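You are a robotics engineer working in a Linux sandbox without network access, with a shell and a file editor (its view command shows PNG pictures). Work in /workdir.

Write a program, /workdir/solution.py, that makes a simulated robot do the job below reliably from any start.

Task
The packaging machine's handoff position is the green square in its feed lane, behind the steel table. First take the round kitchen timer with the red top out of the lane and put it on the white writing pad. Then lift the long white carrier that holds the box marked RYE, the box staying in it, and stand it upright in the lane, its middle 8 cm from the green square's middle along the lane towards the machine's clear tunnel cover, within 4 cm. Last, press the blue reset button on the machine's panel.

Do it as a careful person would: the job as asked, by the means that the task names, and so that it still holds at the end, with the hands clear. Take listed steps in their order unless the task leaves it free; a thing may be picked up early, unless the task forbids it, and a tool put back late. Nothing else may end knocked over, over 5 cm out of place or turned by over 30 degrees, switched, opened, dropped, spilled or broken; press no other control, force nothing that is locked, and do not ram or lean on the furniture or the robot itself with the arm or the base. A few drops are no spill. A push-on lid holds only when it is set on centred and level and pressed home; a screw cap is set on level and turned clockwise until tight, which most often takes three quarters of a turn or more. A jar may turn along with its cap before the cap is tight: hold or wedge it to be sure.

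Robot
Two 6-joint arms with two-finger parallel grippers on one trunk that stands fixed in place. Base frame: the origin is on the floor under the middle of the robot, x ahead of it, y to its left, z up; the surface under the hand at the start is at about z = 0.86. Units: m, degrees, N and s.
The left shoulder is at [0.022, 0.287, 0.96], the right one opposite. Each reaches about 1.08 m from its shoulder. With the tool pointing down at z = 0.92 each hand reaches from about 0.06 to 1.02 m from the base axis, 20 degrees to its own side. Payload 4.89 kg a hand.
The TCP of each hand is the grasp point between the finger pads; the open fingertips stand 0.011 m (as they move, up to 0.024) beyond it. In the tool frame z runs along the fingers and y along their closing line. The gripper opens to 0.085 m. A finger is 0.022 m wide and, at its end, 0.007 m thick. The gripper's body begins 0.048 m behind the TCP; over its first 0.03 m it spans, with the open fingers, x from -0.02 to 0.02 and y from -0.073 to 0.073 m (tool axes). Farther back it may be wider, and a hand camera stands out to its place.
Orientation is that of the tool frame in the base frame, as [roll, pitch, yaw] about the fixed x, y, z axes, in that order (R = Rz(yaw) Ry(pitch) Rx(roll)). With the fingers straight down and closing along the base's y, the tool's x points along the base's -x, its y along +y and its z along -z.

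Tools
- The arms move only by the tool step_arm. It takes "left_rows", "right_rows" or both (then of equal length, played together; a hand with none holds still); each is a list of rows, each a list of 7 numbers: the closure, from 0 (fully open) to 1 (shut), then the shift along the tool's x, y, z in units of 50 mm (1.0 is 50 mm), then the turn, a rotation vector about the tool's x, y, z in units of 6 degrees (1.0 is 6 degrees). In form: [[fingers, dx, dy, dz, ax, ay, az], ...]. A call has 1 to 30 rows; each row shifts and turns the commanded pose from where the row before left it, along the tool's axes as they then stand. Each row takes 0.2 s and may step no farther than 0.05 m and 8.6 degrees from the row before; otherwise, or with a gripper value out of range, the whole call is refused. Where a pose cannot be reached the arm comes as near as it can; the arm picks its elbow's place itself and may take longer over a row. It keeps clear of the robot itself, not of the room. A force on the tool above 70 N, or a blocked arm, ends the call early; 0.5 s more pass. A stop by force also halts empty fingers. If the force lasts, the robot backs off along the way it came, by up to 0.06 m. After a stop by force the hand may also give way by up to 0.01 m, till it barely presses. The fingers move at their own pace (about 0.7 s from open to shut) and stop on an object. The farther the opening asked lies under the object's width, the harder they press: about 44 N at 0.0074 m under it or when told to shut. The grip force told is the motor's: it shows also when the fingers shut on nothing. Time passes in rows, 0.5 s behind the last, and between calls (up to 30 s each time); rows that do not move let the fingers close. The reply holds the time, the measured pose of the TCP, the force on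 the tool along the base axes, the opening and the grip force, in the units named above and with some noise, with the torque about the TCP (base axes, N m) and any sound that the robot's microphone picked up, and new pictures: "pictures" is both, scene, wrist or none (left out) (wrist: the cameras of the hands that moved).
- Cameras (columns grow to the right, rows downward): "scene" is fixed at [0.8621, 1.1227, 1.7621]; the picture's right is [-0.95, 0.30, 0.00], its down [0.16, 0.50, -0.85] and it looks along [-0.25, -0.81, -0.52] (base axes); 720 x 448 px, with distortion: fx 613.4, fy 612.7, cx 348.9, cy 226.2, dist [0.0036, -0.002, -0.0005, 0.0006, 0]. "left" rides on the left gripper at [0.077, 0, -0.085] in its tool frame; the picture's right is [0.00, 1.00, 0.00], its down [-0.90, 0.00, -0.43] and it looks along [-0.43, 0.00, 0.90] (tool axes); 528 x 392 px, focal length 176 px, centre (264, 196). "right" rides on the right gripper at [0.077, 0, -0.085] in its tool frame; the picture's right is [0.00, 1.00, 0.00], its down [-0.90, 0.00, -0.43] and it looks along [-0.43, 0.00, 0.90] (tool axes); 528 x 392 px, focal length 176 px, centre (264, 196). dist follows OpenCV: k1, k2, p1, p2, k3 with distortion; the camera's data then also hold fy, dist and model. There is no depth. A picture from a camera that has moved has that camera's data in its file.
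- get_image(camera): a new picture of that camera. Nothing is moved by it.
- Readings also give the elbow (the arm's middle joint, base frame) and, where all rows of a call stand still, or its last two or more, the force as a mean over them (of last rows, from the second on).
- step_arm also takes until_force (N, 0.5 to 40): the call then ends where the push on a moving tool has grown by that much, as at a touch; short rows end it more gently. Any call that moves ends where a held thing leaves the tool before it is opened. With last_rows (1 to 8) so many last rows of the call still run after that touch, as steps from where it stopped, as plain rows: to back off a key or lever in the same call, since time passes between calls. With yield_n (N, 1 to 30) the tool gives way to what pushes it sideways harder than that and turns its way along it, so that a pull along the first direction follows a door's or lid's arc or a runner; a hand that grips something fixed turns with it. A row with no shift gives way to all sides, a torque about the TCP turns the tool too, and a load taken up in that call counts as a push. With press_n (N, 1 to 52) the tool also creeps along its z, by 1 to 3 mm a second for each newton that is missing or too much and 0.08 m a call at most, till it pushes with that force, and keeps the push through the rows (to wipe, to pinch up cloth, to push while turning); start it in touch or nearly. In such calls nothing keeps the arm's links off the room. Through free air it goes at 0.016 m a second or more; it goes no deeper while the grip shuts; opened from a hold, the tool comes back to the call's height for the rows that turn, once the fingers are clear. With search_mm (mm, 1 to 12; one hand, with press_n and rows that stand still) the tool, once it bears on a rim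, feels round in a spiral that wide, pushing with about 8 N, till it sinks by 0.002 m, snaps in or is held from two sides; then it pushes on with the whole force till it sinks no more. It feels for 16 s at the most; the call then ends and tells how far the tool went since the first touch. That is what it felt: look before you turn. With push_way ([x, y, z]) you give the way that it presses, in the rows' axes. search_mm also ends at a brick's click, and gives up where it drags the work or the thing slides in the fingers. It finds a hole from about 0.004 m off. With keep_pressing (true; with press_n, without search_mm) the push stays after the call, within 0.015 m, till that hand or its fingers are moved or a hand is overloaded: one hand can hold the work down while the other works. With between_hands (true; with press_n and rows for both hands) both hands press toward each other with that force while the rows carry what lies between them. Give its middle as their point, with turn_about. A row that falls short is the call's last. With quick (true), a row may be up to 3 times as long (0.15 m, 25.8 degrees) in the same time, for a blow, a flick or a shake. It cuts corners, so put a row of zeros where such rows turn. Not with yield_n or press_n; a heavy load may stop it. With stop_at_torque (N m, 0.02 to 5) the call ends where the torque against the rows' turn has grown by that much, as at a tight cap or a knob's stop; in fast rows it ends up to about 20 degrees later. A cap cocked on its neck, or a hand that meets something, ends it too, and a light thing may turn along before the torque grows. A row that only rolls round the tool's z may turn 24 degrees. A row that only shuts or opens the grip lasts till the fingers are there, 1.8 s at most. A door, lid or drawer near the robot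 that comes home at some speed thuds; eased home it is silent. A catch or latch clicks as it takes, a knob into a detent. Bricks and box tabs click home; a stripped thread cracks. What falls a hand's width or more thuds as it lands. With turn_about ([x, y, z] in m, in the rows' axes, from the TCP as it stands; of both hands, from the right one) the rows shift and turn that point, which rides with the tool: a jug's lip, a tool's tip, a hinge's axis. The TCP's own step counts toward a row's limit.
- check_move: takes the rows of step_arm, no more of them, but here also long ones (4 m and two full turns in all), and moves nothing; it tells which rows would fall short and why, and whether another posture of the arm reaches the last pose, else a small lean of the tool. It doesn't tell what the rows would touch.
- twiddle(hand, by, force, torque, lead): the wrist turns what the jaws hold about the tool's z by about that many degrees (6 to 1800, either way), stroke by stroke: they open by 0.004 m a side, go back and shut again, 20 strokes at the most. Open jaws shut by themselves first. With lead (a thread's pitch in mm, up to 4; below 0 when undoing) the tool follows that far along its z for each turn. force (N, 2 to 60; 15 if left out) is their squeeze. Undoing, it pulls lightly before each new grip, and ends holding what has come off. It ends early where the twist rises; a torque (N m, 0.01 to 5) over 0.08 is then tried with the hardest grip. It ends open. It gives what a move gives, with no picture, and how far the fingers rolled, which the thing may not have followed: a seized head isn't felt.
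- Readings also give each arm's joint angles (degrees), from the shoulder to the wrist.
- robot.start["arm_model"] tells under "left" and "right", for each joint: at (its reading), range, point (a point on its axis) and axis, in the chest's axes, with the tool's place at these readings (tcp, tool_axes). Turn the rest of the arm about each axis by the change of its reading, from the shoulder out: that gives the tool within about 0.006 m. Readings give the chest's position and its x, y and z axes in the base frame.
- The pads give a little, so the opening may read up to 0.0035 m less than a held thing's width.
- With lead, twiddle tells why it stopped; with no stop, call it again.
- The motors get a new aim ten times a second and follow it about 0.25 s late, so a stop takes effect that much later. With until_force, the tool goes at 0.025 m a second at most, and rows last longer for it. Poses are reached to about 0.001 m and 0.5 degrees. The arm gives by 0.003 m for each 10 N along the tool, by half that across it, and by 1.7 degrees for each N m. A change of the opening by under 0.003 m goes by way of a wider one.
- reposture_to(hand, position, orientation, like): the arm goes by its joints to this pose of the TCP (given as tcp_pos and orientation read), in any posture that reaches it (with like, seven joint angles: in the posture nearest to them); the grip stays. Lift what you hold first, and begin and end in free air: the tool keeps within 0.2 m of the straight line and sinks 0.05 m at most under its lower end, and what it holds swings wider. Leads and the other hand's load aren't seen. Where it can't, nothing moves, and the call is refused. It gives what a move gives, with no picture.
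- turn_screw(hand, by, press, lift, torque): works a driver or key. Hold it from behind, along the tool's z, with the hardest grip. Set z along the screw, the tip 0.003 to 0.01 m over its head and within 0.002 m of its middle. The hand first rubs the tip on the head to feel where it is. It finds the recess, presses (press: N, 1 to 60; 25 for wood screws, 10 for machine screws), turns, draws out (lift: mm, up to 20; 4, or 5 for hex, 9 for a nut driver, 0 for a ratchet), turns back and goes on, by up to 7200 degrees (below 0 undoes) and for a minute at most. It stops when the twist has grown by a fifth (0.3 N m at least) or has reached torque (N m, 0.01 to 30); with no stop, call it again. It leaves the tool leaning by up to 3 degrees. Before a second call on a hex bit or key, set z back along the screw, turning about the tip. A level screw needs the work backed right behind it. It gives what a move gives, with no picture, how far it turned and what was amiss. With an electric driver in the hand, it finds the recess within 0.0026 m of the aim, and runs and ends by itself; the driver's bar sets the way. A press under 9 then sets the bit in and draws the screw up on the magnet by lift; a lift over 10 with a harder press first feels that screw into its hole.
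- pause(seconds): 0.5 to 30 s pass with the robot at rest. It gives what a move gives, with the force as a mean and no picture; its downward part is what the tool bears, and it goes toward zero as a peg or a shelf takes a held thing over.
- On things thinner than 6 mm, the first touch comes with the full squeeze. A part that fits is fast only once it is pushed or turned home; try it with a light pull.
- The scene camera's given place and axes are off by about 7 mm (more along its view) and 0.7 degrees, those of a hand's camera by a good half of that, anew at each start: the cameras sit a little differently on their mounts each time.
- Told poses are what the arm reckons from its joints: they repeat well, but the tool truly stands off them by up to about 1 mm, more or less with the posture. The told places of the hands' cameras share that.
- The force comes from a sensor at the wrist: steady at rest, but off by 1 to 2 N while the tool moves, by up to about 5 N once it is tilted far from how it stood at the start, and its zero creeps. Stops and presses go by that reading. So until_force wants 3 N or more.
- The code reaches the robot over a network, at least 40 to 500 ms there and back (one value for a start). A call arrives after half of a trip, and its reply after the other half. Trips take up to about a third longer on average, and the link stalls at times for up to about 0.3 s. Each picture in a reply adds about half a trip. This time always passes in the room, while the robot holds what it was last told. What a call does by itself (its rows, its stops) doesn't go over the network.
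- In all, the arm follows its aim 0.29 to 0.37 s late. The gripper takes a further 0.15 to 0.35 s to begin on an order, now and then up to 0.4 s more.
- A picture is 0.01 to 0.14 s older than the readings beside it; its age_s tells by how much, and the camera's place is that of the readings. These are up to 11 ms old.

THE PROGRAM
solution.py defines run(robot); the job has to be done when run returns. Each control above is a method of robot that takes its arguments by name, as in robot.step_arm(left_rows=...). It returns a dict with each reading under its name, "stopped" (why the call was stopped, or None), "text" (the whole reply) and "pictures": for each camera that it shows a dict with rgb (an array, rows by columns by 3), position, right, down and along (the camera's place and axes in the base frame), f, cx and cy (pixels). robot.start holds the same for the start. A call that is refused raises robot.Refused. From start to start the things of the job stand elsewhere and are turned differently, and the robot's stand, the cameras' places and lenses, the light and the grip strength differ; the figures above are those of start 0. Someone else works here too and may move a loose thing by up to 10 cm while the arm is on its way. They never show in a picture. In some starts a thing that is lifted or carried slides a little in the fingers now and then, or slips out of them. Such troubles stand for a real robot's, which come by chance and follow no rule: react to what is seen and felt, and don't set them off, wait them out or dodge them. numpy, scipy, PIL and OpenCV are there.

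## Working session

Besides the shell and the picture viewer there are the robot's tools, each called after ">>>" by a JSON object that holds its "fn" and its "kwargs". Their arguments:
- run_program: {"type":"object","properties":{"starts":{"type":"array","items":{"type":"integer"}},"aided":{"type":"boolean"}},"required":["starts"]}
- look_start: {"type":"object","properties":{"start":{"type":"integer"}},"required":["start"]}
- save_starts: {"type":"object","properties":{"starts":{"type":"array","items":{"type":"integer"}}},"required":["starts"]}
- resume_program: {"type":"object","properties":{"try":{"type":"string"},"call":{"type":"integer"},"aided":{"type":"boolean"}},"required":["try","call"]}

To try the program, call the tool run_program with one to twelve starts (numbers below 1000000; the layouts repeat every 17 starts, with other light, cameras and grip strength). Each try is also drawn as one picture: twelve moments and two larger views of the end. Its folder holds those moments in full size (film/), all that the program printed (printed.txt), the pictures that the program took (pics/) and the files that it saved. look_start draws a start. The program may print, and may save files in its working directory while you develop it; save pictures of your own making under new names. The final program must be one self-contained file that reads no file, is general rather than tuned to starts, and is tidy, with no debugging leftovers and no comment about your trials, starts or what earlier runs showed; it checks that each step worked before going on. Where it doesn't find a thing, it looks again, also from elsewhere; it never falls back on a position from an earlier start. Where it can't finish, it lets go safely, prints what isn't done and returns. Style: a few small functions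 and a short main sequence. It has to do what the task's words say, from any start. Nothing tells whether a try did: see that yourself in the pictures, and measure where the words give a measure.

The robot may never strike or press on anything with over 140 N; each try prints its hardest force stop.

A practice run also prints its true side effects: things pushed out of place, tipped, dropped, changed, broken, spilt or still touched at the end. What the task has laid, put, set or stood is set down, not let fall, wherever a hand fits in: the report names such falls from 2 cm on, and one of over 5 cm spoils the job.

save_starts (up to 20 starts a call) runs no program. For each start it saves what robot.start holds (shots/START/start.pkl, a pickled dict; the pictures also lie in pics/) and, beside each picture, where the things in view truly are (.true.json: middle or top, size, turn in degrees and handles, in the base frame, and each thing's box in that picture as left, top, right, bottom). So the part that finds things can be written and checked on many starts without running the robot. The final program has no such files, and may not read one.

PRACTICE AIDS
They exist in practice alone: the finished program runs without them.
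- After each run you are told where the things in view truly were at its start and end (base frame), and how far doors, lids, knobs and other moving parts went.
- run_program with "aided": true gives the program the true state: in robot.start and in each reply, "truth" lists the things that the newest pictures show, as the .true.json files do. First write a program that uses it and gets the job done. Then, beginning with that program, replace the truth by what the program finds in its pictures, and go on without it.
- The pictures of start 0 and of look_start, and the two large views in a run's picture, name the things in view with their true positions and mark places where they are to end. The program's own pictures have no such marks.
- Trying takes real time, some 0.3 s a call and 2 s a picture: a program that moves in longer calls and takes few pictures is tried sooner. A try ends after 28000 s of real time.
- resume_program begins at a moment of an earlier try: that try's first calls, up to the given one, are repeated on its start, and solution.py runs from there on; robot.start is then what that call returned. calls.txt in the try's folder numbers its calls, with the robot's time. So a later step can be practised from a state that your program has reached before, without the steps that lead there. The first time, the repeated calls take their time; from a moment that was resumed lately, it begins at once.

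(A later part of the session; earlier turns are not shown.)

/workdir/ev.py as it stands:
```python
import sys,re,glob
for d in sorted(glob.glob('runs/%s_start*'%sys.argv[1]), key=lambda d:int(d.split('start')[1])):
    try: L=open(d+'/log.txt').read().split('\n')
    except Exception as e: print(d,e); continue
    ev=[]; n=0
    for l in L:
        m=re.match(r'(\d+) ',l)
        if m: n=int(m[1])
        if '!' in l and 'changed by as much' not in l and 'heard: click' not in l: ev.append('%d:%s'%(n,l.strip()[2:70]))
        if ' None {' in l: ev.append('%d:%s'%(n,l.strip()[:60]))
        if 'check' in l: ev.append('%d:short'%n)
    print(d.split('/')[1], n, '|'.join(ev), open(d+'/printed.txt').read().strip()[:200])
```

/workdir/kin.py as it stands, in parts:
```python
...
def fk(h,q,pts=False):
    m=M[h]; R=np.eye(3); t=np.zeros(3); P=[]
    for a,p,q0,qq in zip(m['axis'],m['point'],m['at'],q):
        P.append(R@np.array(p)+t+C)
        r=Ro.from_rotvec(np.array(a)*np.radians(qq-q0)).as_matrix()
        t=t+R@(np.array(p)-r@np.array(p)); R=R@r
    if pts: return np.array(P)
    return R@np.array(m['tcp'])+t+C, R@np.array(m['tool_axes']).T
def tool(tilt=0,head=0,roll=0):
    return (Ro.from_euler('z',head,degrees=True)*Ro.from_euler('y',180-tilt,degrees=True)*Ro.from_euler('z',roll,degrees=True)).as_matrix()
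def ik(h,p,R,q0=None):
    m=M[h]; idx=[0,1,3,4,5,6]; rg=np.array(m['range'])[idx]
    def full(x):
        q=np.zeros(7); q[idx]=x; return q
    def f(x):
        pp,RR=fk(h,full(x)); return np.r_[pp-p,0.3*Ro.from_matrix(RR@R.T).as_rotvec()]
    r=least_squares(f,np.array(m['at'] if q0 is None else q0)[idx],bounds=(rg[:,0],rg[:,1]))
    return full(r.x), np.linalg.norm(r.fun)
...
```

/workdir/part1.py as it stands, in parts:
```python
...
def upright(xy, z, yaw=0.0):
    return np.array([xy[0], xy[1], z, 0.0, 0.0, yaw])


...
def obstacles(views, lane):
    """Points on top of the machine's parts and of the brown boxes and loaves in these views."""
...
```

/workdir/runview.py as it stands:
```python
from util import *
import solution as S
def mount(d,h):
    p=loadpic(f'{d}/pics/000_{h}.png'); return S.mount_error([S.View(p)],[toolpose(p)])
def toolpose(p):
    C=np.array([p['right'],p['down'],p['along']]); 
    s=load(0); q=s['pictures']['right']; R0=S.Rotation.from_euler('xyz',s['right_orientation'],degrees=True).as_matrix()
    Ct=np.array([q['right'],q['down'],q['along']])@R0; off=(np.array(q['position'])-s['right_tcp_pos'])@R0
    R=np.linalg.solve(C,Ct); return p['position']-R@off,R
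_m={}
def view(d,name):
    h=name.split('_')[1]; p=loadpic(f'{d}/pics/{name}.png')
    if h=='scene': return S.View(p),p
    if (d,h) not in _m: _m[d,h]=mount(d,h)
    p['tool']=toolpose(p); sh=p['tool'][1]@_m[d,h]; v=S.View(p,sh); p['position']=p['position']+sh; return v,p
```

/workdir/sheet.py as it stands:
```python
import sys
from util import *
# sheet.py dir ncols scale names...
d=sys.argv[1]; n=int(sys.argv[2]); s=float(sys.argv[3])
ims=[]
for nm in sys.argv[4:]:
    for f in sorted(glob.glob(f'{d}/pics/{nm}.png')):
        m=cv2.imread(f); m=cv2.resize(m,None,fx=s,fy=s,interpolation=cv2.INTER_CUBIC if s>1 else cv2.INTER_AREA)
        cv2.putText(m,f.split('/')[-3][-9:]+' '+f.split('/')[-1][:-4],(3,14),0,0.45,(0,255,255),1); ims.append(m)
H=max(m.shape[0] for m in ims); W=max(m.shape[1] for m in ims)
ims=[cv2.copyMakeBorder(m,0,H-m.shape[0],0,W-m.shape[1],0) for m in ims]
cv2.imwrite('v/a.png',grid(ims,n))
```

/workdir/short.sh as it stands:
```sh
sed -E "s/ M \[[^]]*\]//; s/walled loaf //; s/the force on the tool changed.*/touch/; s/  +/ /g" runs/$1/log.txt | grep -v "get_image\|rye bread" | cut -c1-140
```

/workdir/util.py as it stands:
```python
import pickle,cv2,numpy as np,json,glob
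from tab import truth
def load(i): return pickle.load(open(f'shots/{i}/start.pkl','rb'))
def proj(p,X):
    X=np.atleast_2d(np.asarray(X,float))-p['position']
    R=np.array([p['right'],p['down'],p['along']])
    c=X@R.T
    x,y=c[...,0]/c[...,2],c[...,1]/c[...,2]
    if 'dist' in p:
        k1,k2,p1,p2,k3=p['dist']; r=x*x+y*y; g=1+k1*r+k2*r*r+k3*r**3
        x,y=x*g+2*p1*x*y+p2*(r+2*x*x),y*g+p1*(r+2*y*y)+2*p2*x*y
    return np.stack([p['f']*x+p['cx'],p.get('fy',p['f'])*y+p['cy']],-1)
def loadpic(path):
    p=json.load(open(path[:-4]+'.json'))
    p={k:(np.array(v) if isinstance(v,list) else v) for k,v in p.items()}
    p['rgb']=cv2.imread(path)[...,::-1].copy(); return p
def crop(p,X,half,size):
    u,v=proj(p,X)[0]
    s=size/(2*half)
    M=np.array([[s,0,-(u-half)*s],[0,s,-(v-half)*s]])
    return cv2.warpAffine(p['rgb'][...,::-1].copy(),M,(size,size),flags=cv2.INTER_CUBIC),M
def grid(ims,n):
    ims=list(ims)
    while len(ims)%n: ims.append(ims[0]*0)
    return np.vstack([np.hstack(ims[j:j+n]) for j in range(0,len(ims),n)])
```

```bash
cd /workdir && python3 ev.py 015; sh short.sh 015_start103 | head -60; ls runs/015_start103/pics | grep png | head -20
```

```text
015_start100 67  
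015_start101 89  
015_start102 70 5:find_carrier None {'rye': [0.311], 'carrier': [0.112]}|7:find_carrier None {'rye': [0.217], 'carrier': [0.09]}|8:find_carrier None {'rye': [0.307], 'carrier': [0.111]} 
015_start103 99 24:heard: thud|24:stopped in row 8 (right hand): the held thing left the tool; the com Stopped: the timer did not get onto the pad. Not done: timer onto the pad, carrier into the lane, reset button.
015_start104 67  
015_start105 82  
015_start106 68  
015_start107 68  
1 3.8 l [0.4502, 0.5502, 1.221] [-180 0 180] F [0.0, 0.2, 0.1] w 0.0851 0.0
 find_pad [ 0.3161 0.1585 0.868 0. 0. 149.2479] {'pad': [1.67, 1.23, 0.72, 0.59]} 
3 8.5 r [0.2995, 0.1593, 1.1602] [-180 8 -180] F [-0.4, 0.1, -0.1] w 0.0851 0.2
 find_pad [ 0.3037 0.1469 0.868 0. 0. 148.9583] {'pad': [1.99, 1.54]} 
 find_carrier [ 0.5572 -0.1067 0.86 0. 0. -0.0487] {'rye': [0.223], 'carrier': [0.681]} 
6 13.0 r [0.5166, -0.1079, 1.1583] [ 180 8 -180] F [-0.4, 0.6, 0.1] w 0.0851 0.0
 find_carrier [ 0.5465 -0.1181 0.86 0. 0. 0.2263] {'rye': [0.197], 'carrier': [0.748]} 
 find_lane [ 0.8902 -0.2602 0.9 0. 0. -0.2366] {'lane': 0.722} 
9 17.3 r [0.8187, -0.2613, 1.1607] [-180 8 180] F [0.0, 0.6, 0.3] w 0.0851 0.1
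 find_lane [ 0.8823 -0.2716 0.9 0. 0. 0.2744] {'lane': 0.593} 
11 19.0 r [0.8213, -0.2719, 1.16] [-180 8 180] F [-0.5, 0.4, 0.4] w 0.0851 0.1
 find_timer [ 0.9145 -0.2955 0.9 0. 0. 0. ] {'timer': [0.06, 0.06]} 
14 21.6 r [0.9138, -0.2954, 1.0505] [ 180 15 -180] F [-0.3, 0.1, 0.5] w 0.0851 0.0
 find_timer [ 0.9145 -0.2955 0.9 0. 0. 0. ] {'timer': [0.06, 0.06]} 
 roomy_grip {'room': [-0.01, 0.021, 15.0]} 
17 23.9 r [0.9149, -0.2955, 1.0098] [ 180 15 -180] F [0.1, 0.3, 0.6] w 0.0851 0.1
18 28.3 r [0.9148, -0.2958, 0.9194] [-180 15 180] F [0.0, 0.2, 0.4] w 0.0851 0.1
 timer_is_at {'at': [0.915, 0.952, 0.904, 1.012, 1.098, 1.115, 1.042, 0.962, 0.951]} 
20 30.8 r [0.9145, -0.296, 0.9209] [-180 15 180] F [0.2, -0.1, 3.0] w 0.0637 28.3
21 32.5 r [0.9146, -0.2958, 1.0089] [180 15 180] F [-0.1, 0.1, -2.1] w 0.0634 28.3
22 33.9 r [0.9149, -0.2963, 1.0328] [-180 15 -160] F [-0.1, -0.3, -1.8] w 0.0634 28.5
23 38.8 r [0.6701, 0.1276, 1.0338] [ 180 15 -160] F [0.7, -0.1, -1.4] w 0.0634 27.8
24 41.0 r [0.5271, 0.1262, 1.0334] [-180 15 -160] F [0.0, -0.6, -0.1] w 0.0 22.0
 ! heard: thud
 ! stopped in row 8 (right hand): the held thing left the tool; the commanded pose is now the measured one
25 42.7 l [0.4504, 0.5496, 1.2207] [ 180 0 -180] F [-0.2, 0.5, -0.5] w 0.0851 0.1
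25 42.7 r [0.5281, 0.1269, 1.0337] [-180 15 -160] F [0.1, -0.5, 0.2] w 0.0 22.6
26 45.2 r [0.5281, 0.1269, 1.0337] [-180 15 -160] F [-0.4, -0.3, 0.0] w 0.0851 0.0
27 46.5 r [0.528, 0.1267, 1.0796] [-180 15 -160] F [-0.2, -0.1, -0.2] w 0.0851 0.0
28 48.2 r [0.487, 0.1265, 1.1602] [-180 8 180] F [0.3, 0.3, -0.2] w 0.0851 0.1
 find_timer [0.5425 0.15 0.864 0. 0. 0. ] {'timer': [0.06, 0.063]} 
31 50.7 r [0.543, 0.1509, 1.0503] [-180 15 180] F [0.0, -0.3, 0.2] w 0.0851 0.1
 find_timer [0.5395 0.1515 0.864 0. 0. 0. ] {'timer': [0.06, 0.06]} 
 roomy_grip {'room': [0.007, 0.021, 35.0]} 
34 53.1 r [0.5403, 0.1511, 1.0103] [180 35 165] F [-0.3, -0.3, 0.7] w 0.0851 0.1
35 55.8 r [0.539, 0.1514, 0.9774] [179 35 165] F [-1.6, -0.4, 1.0] w 0.0851 0.0
 ! stopped in row 10 (right hand): touch
36 57.3 r [0.5394, 0.1514, 0.9779] [180 35 165] F [-0.4, -0.4, 0.1] w 0.0851 0.0
37 59.1 r [0.5394, 0.1514, 1.0791] [180 35 165] F [-0.7, -0.5, 0.2] w 0.0851 0.0
38 61.2 r [0.4986, 0.1519, 1.1605] [-180 8 180] F [0.5, -0.2, 0.0] w 0.0851 0.0
 find_timer [0.5425 0.15 0.864 0. 0. 0. ] {'timer': [0.06, 0.063]} 
41 63.5 r [0.5427, 0.1499, 1.0493] [180 15 180] F [0.1, 0.2, 0.2] w 0.0851 0.0
 find_timer [0.5395 0.1515 0.864 0. 0. 0. ] {'timer': [0.06, 0.06]} 
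 roomy_grip {'room': [0.007, 0.021, 35.0]} 
44 66.0 r [0.5398, 0.1515, 1.0106] [180 35 164] F [-0.6, -0.8, 0.4] w 0.0851 0.0
45 68.7 r [0.5394, 0.1517, 0.9771] [179 35 164] F [-1.6, 0.2, 1.1] w 0.0851 0.5
 ! stopped in row 9 (right hand): touch
46 70.1 r [0.5394, 0.1516, 0.9775] [-180 35 165] F [-1.7, -1.4, 1.2] w 0.0851 0.0
47 72.0 r [0.5394, 0.1511, 1.0799] [-180 35 165] F [-0.6, -0.6, 0.3] w 0.0851 0.0
48 73.9 r [0.499, 0.1509, 1.1604] [180 8 180] F [0.0, 0.1, 0.2] w 0.0851 0.0
 find_timer [0.5425 0.15 0.864 0. 0. 0. ] {'timer': [0.06, 0.063]} 
51 76.2 r [0.5426, 0.1502, 1.0492] [-180 15 -180] F [0.0, -0.2, 0.8] w 0.0851 0.0
 find_timer [0.5395 0.1515 0.864 0. 0. 0. ] {'timer': [0.06, 0.06]} 
 roomy_grip {'room': [0.005, 0.021, 25.0]} 
54 78.9 r [0.54, 0.1517, 1.0103] [180 25 155] F [0.2, -0.5, 0.3] w 0.0851 0.1
55 81.5 r [0.5395, 0.1523, 0.9813] [180 25 155] F [-1.9, -0.1, 1.8] w 0.0851 0.4
 ! stopped in row 9 (right hand): touch
56 82.9 r [0.5396, 0.1522, 0.9816] [180 25 155] F [-1.2, -0.5, 1.3] w 0.0851 0.2
57 84.6 r [0.5401, 0.1523, 1.0798] [180 25 155] F [-0.2, -0.2, 0.3] w 0.0851 0.2
58 86.5 r [0.499, 0.1515, 1.1596] [180 8 180] F [0.3, 0.0, 0.0] w 0.0851 0.1
000_left.png
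000_right.png
000_scene.png
002_scene.png
004_right.png
005_scene.png
007_right.png
008_scene.png
010_right.png
012_right.png
014_right.png
016_right.png
021_right.png
034_right.png
035_right.png
037_right.png
046_right.png
047_right.png
049_right.png
058_right.png
```

```bash
cd /workdir && python3 sheet.py "runs/015_start103" 2 1.4 034_right 037_right 000_scene; cat runs/015_start103/log.txt | sed -n 28,45p | cut -c1-200; ls runs/015_start103/film
```

```text
    timer_is_at  {'at': [0.915, 0.952, 0.904, 1.012, 1.098, 1.115, 1.042, 0.962, 0.951]} 
20 30.8 r [0.9145, -0.296, 0.9209] [-180   15  180] F [0.2, -0.1, 3.0] M [-0.1, -0.03, -0.01] w 0.0637 28.3
21 32.5 r [0.9146, -0.2958, 1.0089] [180  15 180] F [-0.1, 0.1, -2.1] M [-0.02, -0.01, -0.04] w 0.0634 28.3
22 33.9 r [0.9149, -0.2963, 1.0328] [-180   15 -160] F [-0.1, -0.3, -1.8] M [0.04, 0.01, -0.03] w 0.0634 28.5
23 38.8 r [0.6701, 0.1276, 1.0338] [ 180   15 -160] F [0.7, -0.1, -1.4] M [0.0, 0.11, -0.04] w 0.0634 27.8
24 41.0 r [0.5271, 0.1262, 1.0334] [-180   15 -160] F [0.0, -0.6, -0.1] M [0.07, 0.02, -0.02] w 0.0 22.0
     ! heard: thud
     ! stopped in row 8 (right hand): the held thing left the tool; the commanded pose is now the measured one
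25 42.7 l [0.4504, 0.5496, 1.2207] [ 180    0 -180] F [-0.2, 0.5, -0.5] M [-0.08, -0.03, 0.0] w 0.0851 0.1
25 42.7 r [0.5281, 0.1269, 1.0337] [-180   15 -160] F [0.1, -0.5, 0.2] M [0.07, 0.03, -0.02] w 0.0 22.6
26 45.2 r [0.5281, 0.1269, 1.0337] [-180   15 -160] F [-0.4, -0.3, 0.0] M [0.05, -0.04, -0.03] w 0.0851 0.0
27 46.5 r [0.528, 0.1267, 1.0796] [-180   15 -160] F [-0.2, -0.1, -0.2] M [0.0, -0.03, -0.03] w 0.0851 0.0
28 48.2 r [0.487, 0.1265, 1.1602] [-180    8  180] F [0.3, 0.3, -0.2] M [-0.04, 0.03, -0.03] w 0.0851 0.1
29 get_image {'camera': 'right'}
    find_timer [0.5425 0.15   0.864  0.     0.     0.    ] {'timer': [0.06, 0.063]} 
30 get_image {'camera': 'right'}
31 50.7 r [0.543, 0.1509, 1.0503] [-180   15  180] F [0.0, -0.3, 0.2] M [0.04, 0.01, -0.03] w 0.0851 0.1
32 get_image {'camera': 'right'}
00_0s.png
01_9s.png
02_19s.png
03_34s.png
04_46s.png
05_59s.png
06_76s.png
07_87s.png
08_99s.png
09_112s.png
10_126s.png
11_140s.png
```

View /workdir/v/a.png

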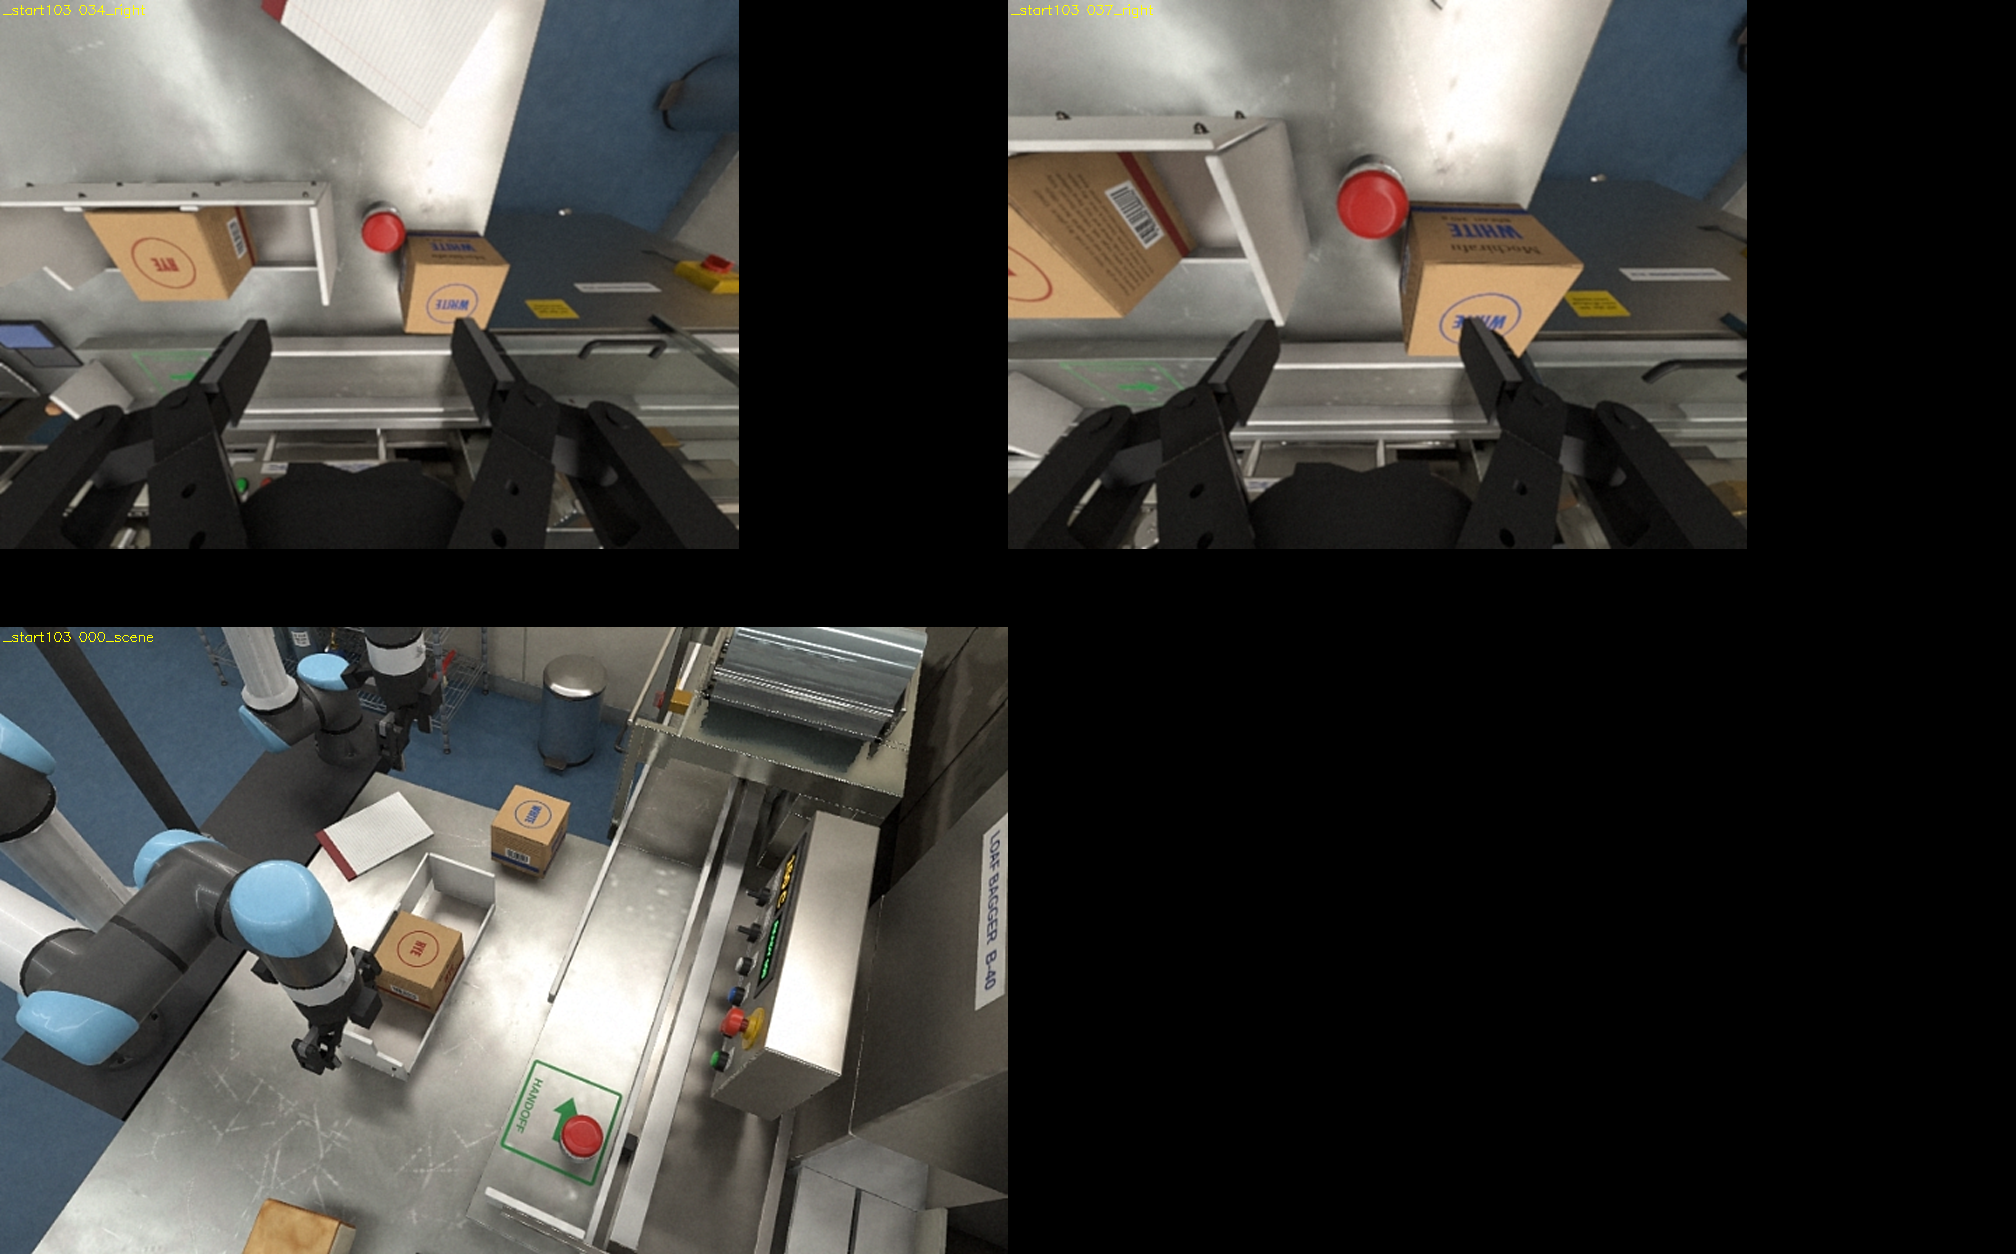

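View /workdir/runs/015_start103/film.png

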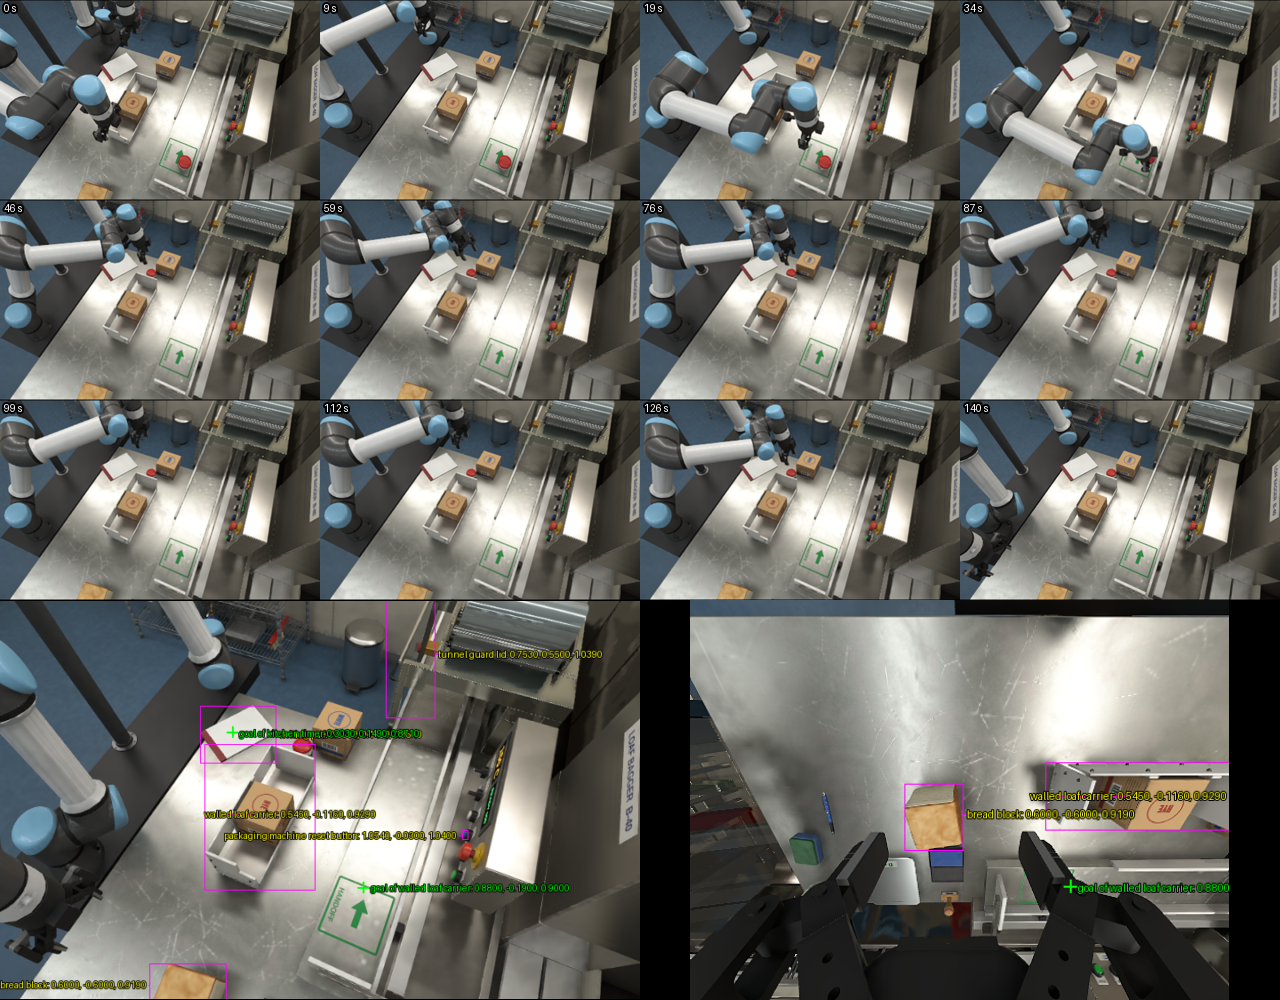

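```bash
cd /workdir && cat > ob.py <<'EOF'
import sys
from runview import *
d=sys.argv[1]; names=sys.argv[3:]; lane=S.upright([0.88,float(sys.argv[2])],0.9)
ims=[]
for n in names:
    v,p=view(d,n); tops=S.obstacles([v],lane); t=tops[abs(tops[:,2]-0.975)<1e-4]
    im=cv2.resize(p['rgb'][...,::-1].copy(),None,fx=2,fy=2,interpolation=cv2.INTER_CUBIC)
    for u in proj(p,t): cv2.circle(im,tuple(np.int32(u*2)),1,(0,255,0),-1)
    w=t[t[:,1]>0.1]; print(w.min(0),w.max(0))
    ims+= [im,cv2.resize(cv2.cvtColor(np.uint8(v.brown*255),cv2.COLOR_GRAY2BGR),None,fx=2,fy=2)]
cv2.imwrite('v/a.png',grid(ims,2))
EOF
python3 ob.py runs/015_start103 -0.27 035_right 037_right
```

```text
[0.574 0.192 0.975] [0.688 0.306 0.975]
[0.562 0.192 0.975] [0.682 0.336 0.975]
```

View /workdir/v/a.png

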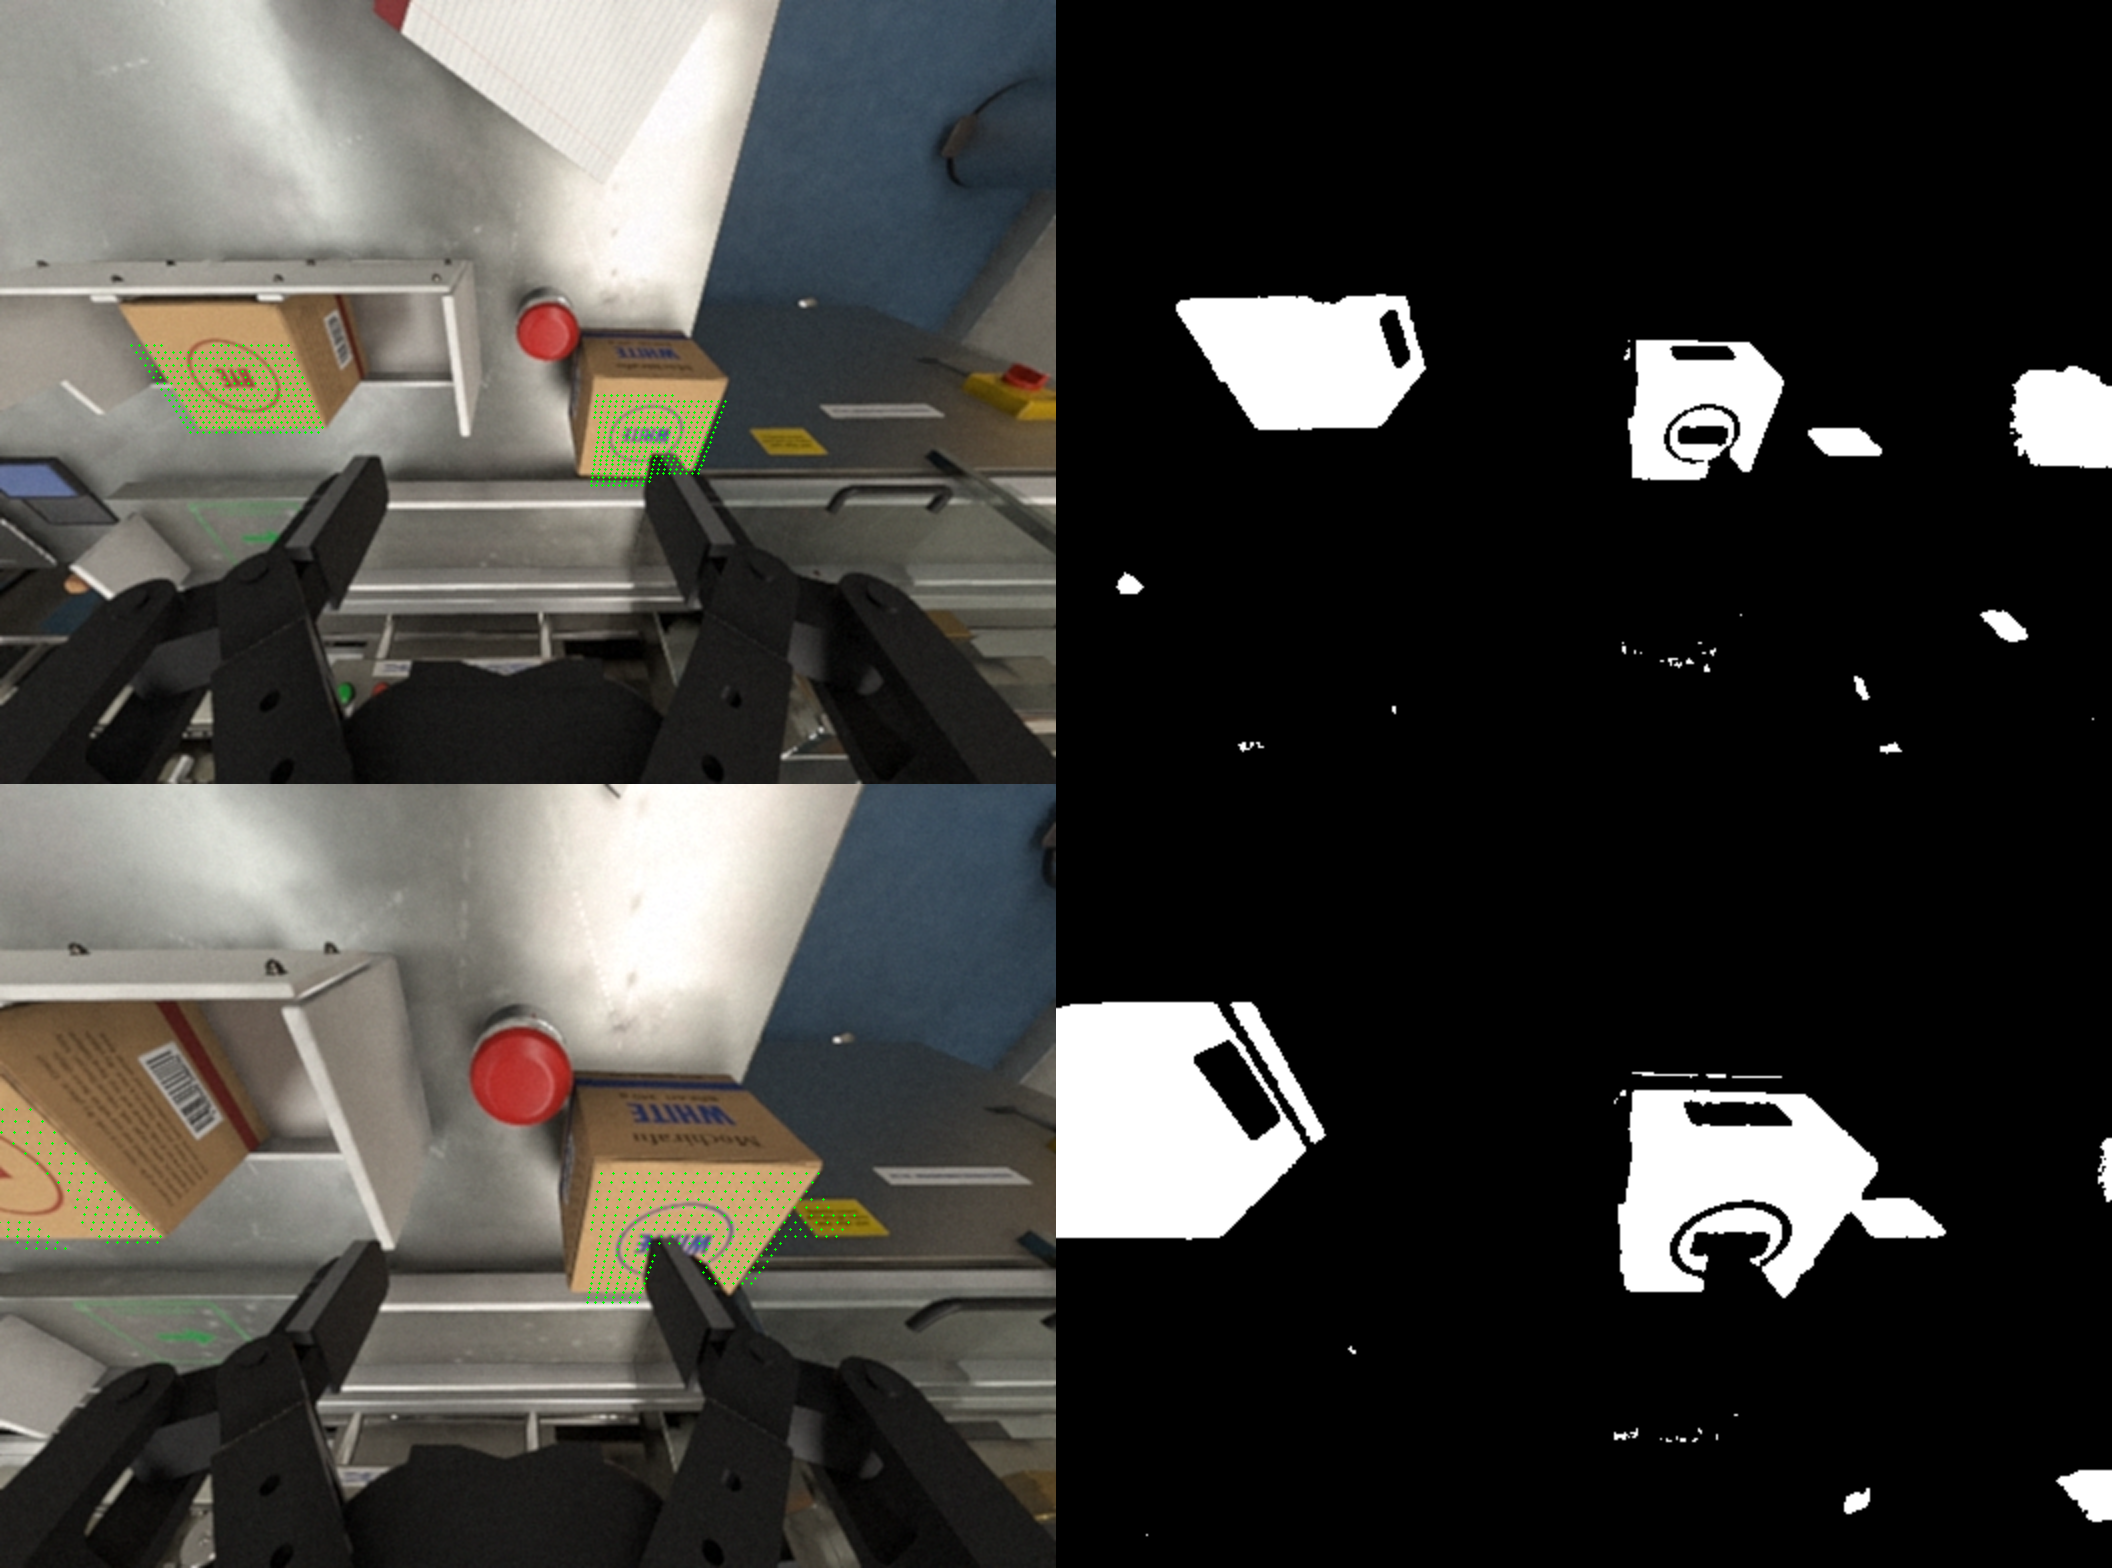

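```bash
cd /workdir && grep "TRUE kitchen" runs/014_start23/log.txt | tail -3; cat > ly.py <<'EOF'
from runview import *
ims=[]
for d,c in (('runs/014_start22',[0.666,-0.295,0.891]),('runs/014_start23',[0.685,-0.387,0.891])):
    for n in ('033_right','036_right','039_right','045_right','034_scene'):
        v,p=view(d,n); dist=np.linalg.norm(p['position']-c)
        im,M=crop(p,c,0.085*p['f']/dist,300); ims.append(im)
cv2.imwrite('v/a.png',grid(ims,5))
EOF
python3 ly.py
```

```text
         TRUE kitchen timer [0.873, -0.216, 1.031] 35.0 0
         TRUE kitchen timer [0.66, -0.275, 0.891] 103.0 90
         TRUE kitchen timer [0.685, -0.387, 0.891] 103.0 90
```

View /workdir/v/a.png

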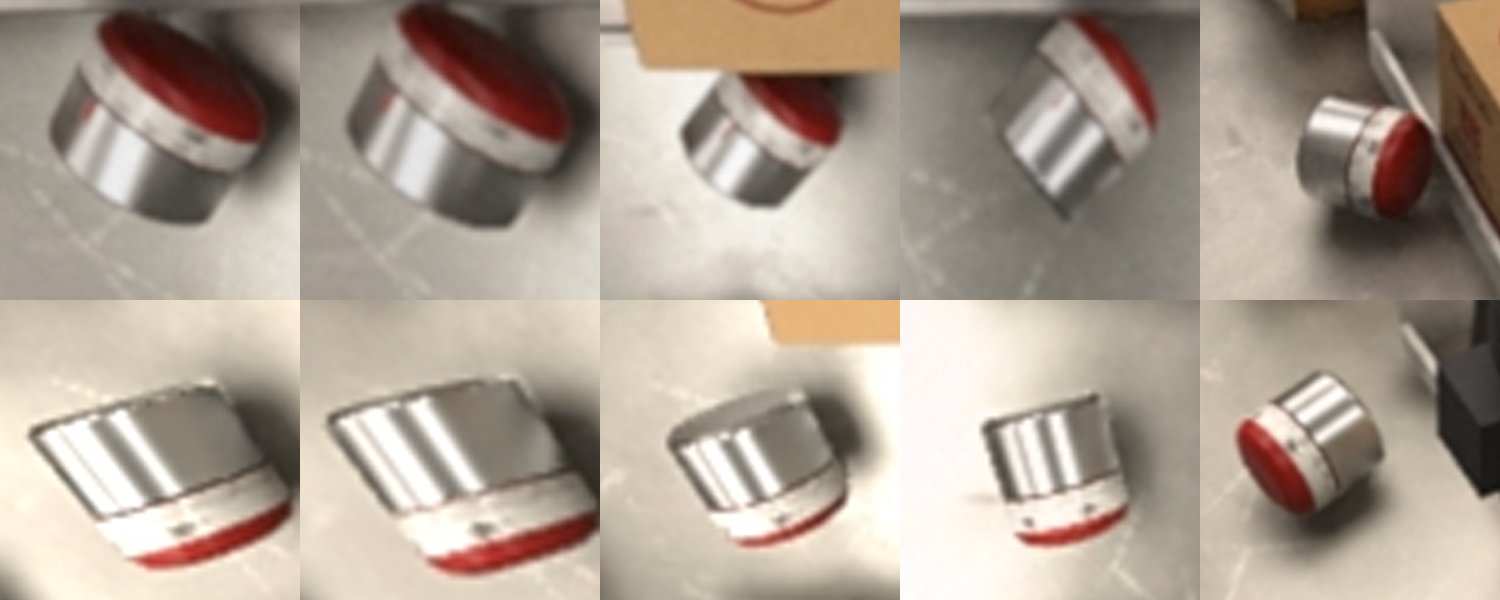

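```bash
cd /workdir && cat > wr.py <<'EOF'
from kin import *
np.set_printoptions(precision=3,suppress=True,linewidth=200)
print(M['right']['range']); q,e=ik('right',np.array([0.6,-0.3,0.89]),tool(0)); print(fk('right',q,True))
def go(h,p,R):
    q=None; R0=tool(8); w=Ro.from_matrix(R0.T@R).as_rotvec()
    for f in np.linspace(0,1,7): q,e=ik(h,np.r_[p[:2],1.01],R0@Ro.from_rotvec(w*f).as_matrix(),q)
    q2,e2=ik(h,p,R,q); return q2,max(e,e2)
for p in ([0.7,-0.3,0.891],[0.33,0.15,0.898],[0.6,0.13,0.915],[0.9,-0.25,0.93]):
    print(p)
    for t in (-60,-50,-35,-20,0,20,40):
        row=[]
        for hd in range(-150,181,30):
            q,e=go('right',np.array(p),tool(t,hd)); P=fk('right',q,True)
            w=np.r_[p[:2],1.01]-0.3*tool(t,hd)[:,2]; d=np.linalg.norm(w-[0.06,-0.29,0.96])
            row.append(('%.2f'%P[4:6,2].min() if e<1e-3 else ' -- ')+'/%.2f'%d)
        print('%4d'%t,' '.join(row))
EOF
python3 wr.py
```

```text
[[-170.0, 170.0], [-95.0, 112.0], [0.0, 0.0], [2.0, 164.0], [-66.0, 273.0], [-170.0, 170.0], [-175.0, 175.0]]
[[ 0.06  -0.42   0.96 ]
 [ 0.064 -0.282  0.96 ]
 [ 0.064 -0.282  0.96 ]
 [ 0.183 -0.416  1.367]
 [ 0.497 -0.424  1.132]
 [ 0.5   -0.297  1.132]
 [ 0.6   -0.3    1.032]]
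[0.7, -0.3, 0.891]
 -60 0.93/0.48 0.99/0.60 1.06/0.72 1.09/0.83 1.10/0.90  -- /0.92  -- /0.90 1.09/0.82 1.06/0.72 0.98/0.59 0.93/0.48  -- /0.43
 -50 0.98/0.52 1.02/0.62 1.08/0.73 1.11/0.82 1.12/0.88 1.12/0.90 1.12/0.88 1.11/0.82 1.08/0.72 1.02/0.61 0.98/0.51  -- /0.48
 -35 1.04/0.58 1.07/0.65 1.11/0.73 1.13/0.80 1.14/0.85 1.15/0.86 1.14/0.85 1.13/0.80 1.10/0.72 1.07/0.64 1.04/0.58  -- /0.55
 -20 1.09/0.65 1.11/0.68 1.12/0.73 1.14/0.77 1.15/0.80 1.15/0.81 1.15/0.80 1.14/0.77 1.12/0.73 1.10/0.68 1.09/0.64  -- /0.63
   0 1.13/0.73 1.13/0.73 1.13/0.73 1.13/0.73 1.13/0.73 1.13/0.73 1.13/0.73 1.13/0.73 1.13/0.73 1.13/0.73 1.13/0.73  -- /0.73
  20 1.15/0.80 1.14/0.77 1.12/0.73 1.10/0.68 1.09/0.64 1.08/0.63 1.09/0.65 1.11/0.68 1.12/0.73 1.14/0.77 1.15/0.80  -- /0.81
  40 1.14/0.86 1.12/0.80 1.09/0.72 1.05/0.63 1.02/0.56 1.01/0.53 1.02/0.56 1.06/0.64 1.10/0.73 1.13/0.81 1.14/0.86  -- /0.88
[0.33, 0.15, 0.898]
 -60  -- /0.37 0.93/0.33 0.95/0.38 1.01/0.50 1.08/0.62 1.10/0.72 1.10/0.78  -- /0.80 1.10/0.78 1.09/0.71 1.05/0.61 0.97/0.48
 -50  -- /0.41 0.98/0.38 0.99/0.42 1.04/0.51 1.10/0.62 1.12/0.71 1.13/0.77 1.13/0.78 1.13/0.76 1.11/0.70 1.07/0.61 1.01/0.50
 -35  -- /0.48 1.04/0.45 1.05/0.48 1.09/0.55 1.12/0.62 1.14/0.69 1.15/0.73 1.15/0.75 1.15/0.73 1.13/0.68 1.10/0.62 1.07/0.54
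 -20  -- /0.54 1.09/0.53 1.10/0.54 1.12/0.58 1.13/0.62 1.15/0.67 1.16/0.69 1.16/0.70 1.15/0.69 1.14/0.66 1.13/0.62 1.11/0.58
   0  -- /0.62 1.14/0.62 1.14/0.62 1.14/0.62 1.14/0.62 1.14/0.62 1.14/0.62 1.14/0.62 1.14/0.62 1.14/0.62 1.14/0.62 1.14/0.62
  20  -- /0.69 1.16/0.70 1.15/0.69 1.14/0.66 1.13/0.62 1.11/0.58 1.09/0.54 1.09/0.53 1.10/0.54 1.12/0.58 1.14/0.62 1.15/0.67
  40  -- /0.75  -- /0.76 1.14/0.74 1.13/0.69 1.09/0.61 1.05/0.53 1.02/0.45 1.02/0.43 1.04/0.46 1.07/0.54 1.11/0.62 1.14/0.70
[0.6, 0.13, 0.915]
 -60  -- /0.47 0.95/0.50 0.98/0.60 1.07/0.73 1.11/0.84  -- /0.93  -- /0.96  -- /0.95  -- /0.89 1.09/0.79 1.01/0.66 0.96/0.54
 -50  -- /0.52 1.00/0.54 1.03/0.62 1.09/0.73 1.13/0.84  -- /0.91  -- /0.94  -- /0.93  -- /0.88 1.11/0.79 1.05/0.68 1.01/0.58
 -35  -- /0.59 1.06/0.61 1.08/0.66 1.12/0.74 1.15/0.82  -- /0.88  -- /0.90  -- /0.90  -- /0.85 1.13/0.79 1.10/0.70 1.07/0.63
 -20  -- /0.67 1.11/0.68 1.12/0.71 1.14/0.75 1.16/0.80 1.17/0.84 1.18/0.85 1.17/0.85 1.17/0.82 1.15/0.78 1.13/0.73 1.12/0.69
   0  -- /0.77 1.16/0.77 1.16/0.77 1.16/0.77 1.16/0.77 1.16/0.77 1.16/0.77 1.16/0.77 1.16/0.77 1.16/0.77 1.16/0.77 1.16/0.77
  20  -- /0.85 1.17/0.85 1.17/0.82 1.15/0.78 1.13/0.73 1.12/0.69 1.11/0.67 1.11/0.68 1.12/0.71 1.14/0.75 1.16/0.80 1.17/0.84
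  40  -- /0.92  -- /0.91  -- /0.86 1.12/0.79 1.08/0.70 1.05/0.61 1.04/0.57 1.04/0.58 1.07/0.65 1.11/0.74 1.14/0.83  -- /0.89
[0.9, -0.25, 0.93]
 -60 0.97/0.65 1.00/0.76 1.08/0.89  -- /1.01  -- /1.09  -- /1.12  -- /1.10  -- /1.03  -- /0.91 1.01/0.78 0.97/0.67  -- /0.61
 -50 1.02/0.69 1.05/0.78 1.11/0.89  -- /1.00  -- /1.07  -- /1.10  -- /1.08  -- /1.01  -- /0.92 1.06/0.80 1.02/0.70  -- /0.66
 -35 1.08/0.75 1.10/0.82 1.14/0.90  -- /0.98  -- /1.03  -- /1.06  -- /1.04  -- /0.99  -- /0.92 1.11/0.83 1.08/0.76  -- /0.73
 -20 1.13/0.82 1.14/0.86 1.16/0.91  -- /0.95  -- /0.99  -- /1.00  -- /0.99  -- /0.96 1.16/0.91 1.14/0.87 1.13/0.83  -- /0.81
   0 1.17/0.91 1.17/0.91 1.17/0.91 1.17/0.91 1.17/0.91 1.17/0.91 1.17/0.91 1.17/0.91 1.17/0.91 1.17/0.91 1.17/0.91  -- /0.91
  20  -- /0.99  -- /0.96 1.16/0.91 1.14/0.87 1.13/0.83 1.12/0.81 1.13/0.82 1.14/0.86 1.16/0.91  -- /0.95  -- /0.99  -- /1.00
  40  -- /1.05  -- /1.00  -- /0.92 1.09/0.82 1.06/0.74 1.05/0.71 1.06/0.73 1.08/0.80 1.13/0.90  -- /0.99  -- /1.05  -- /1.07
```

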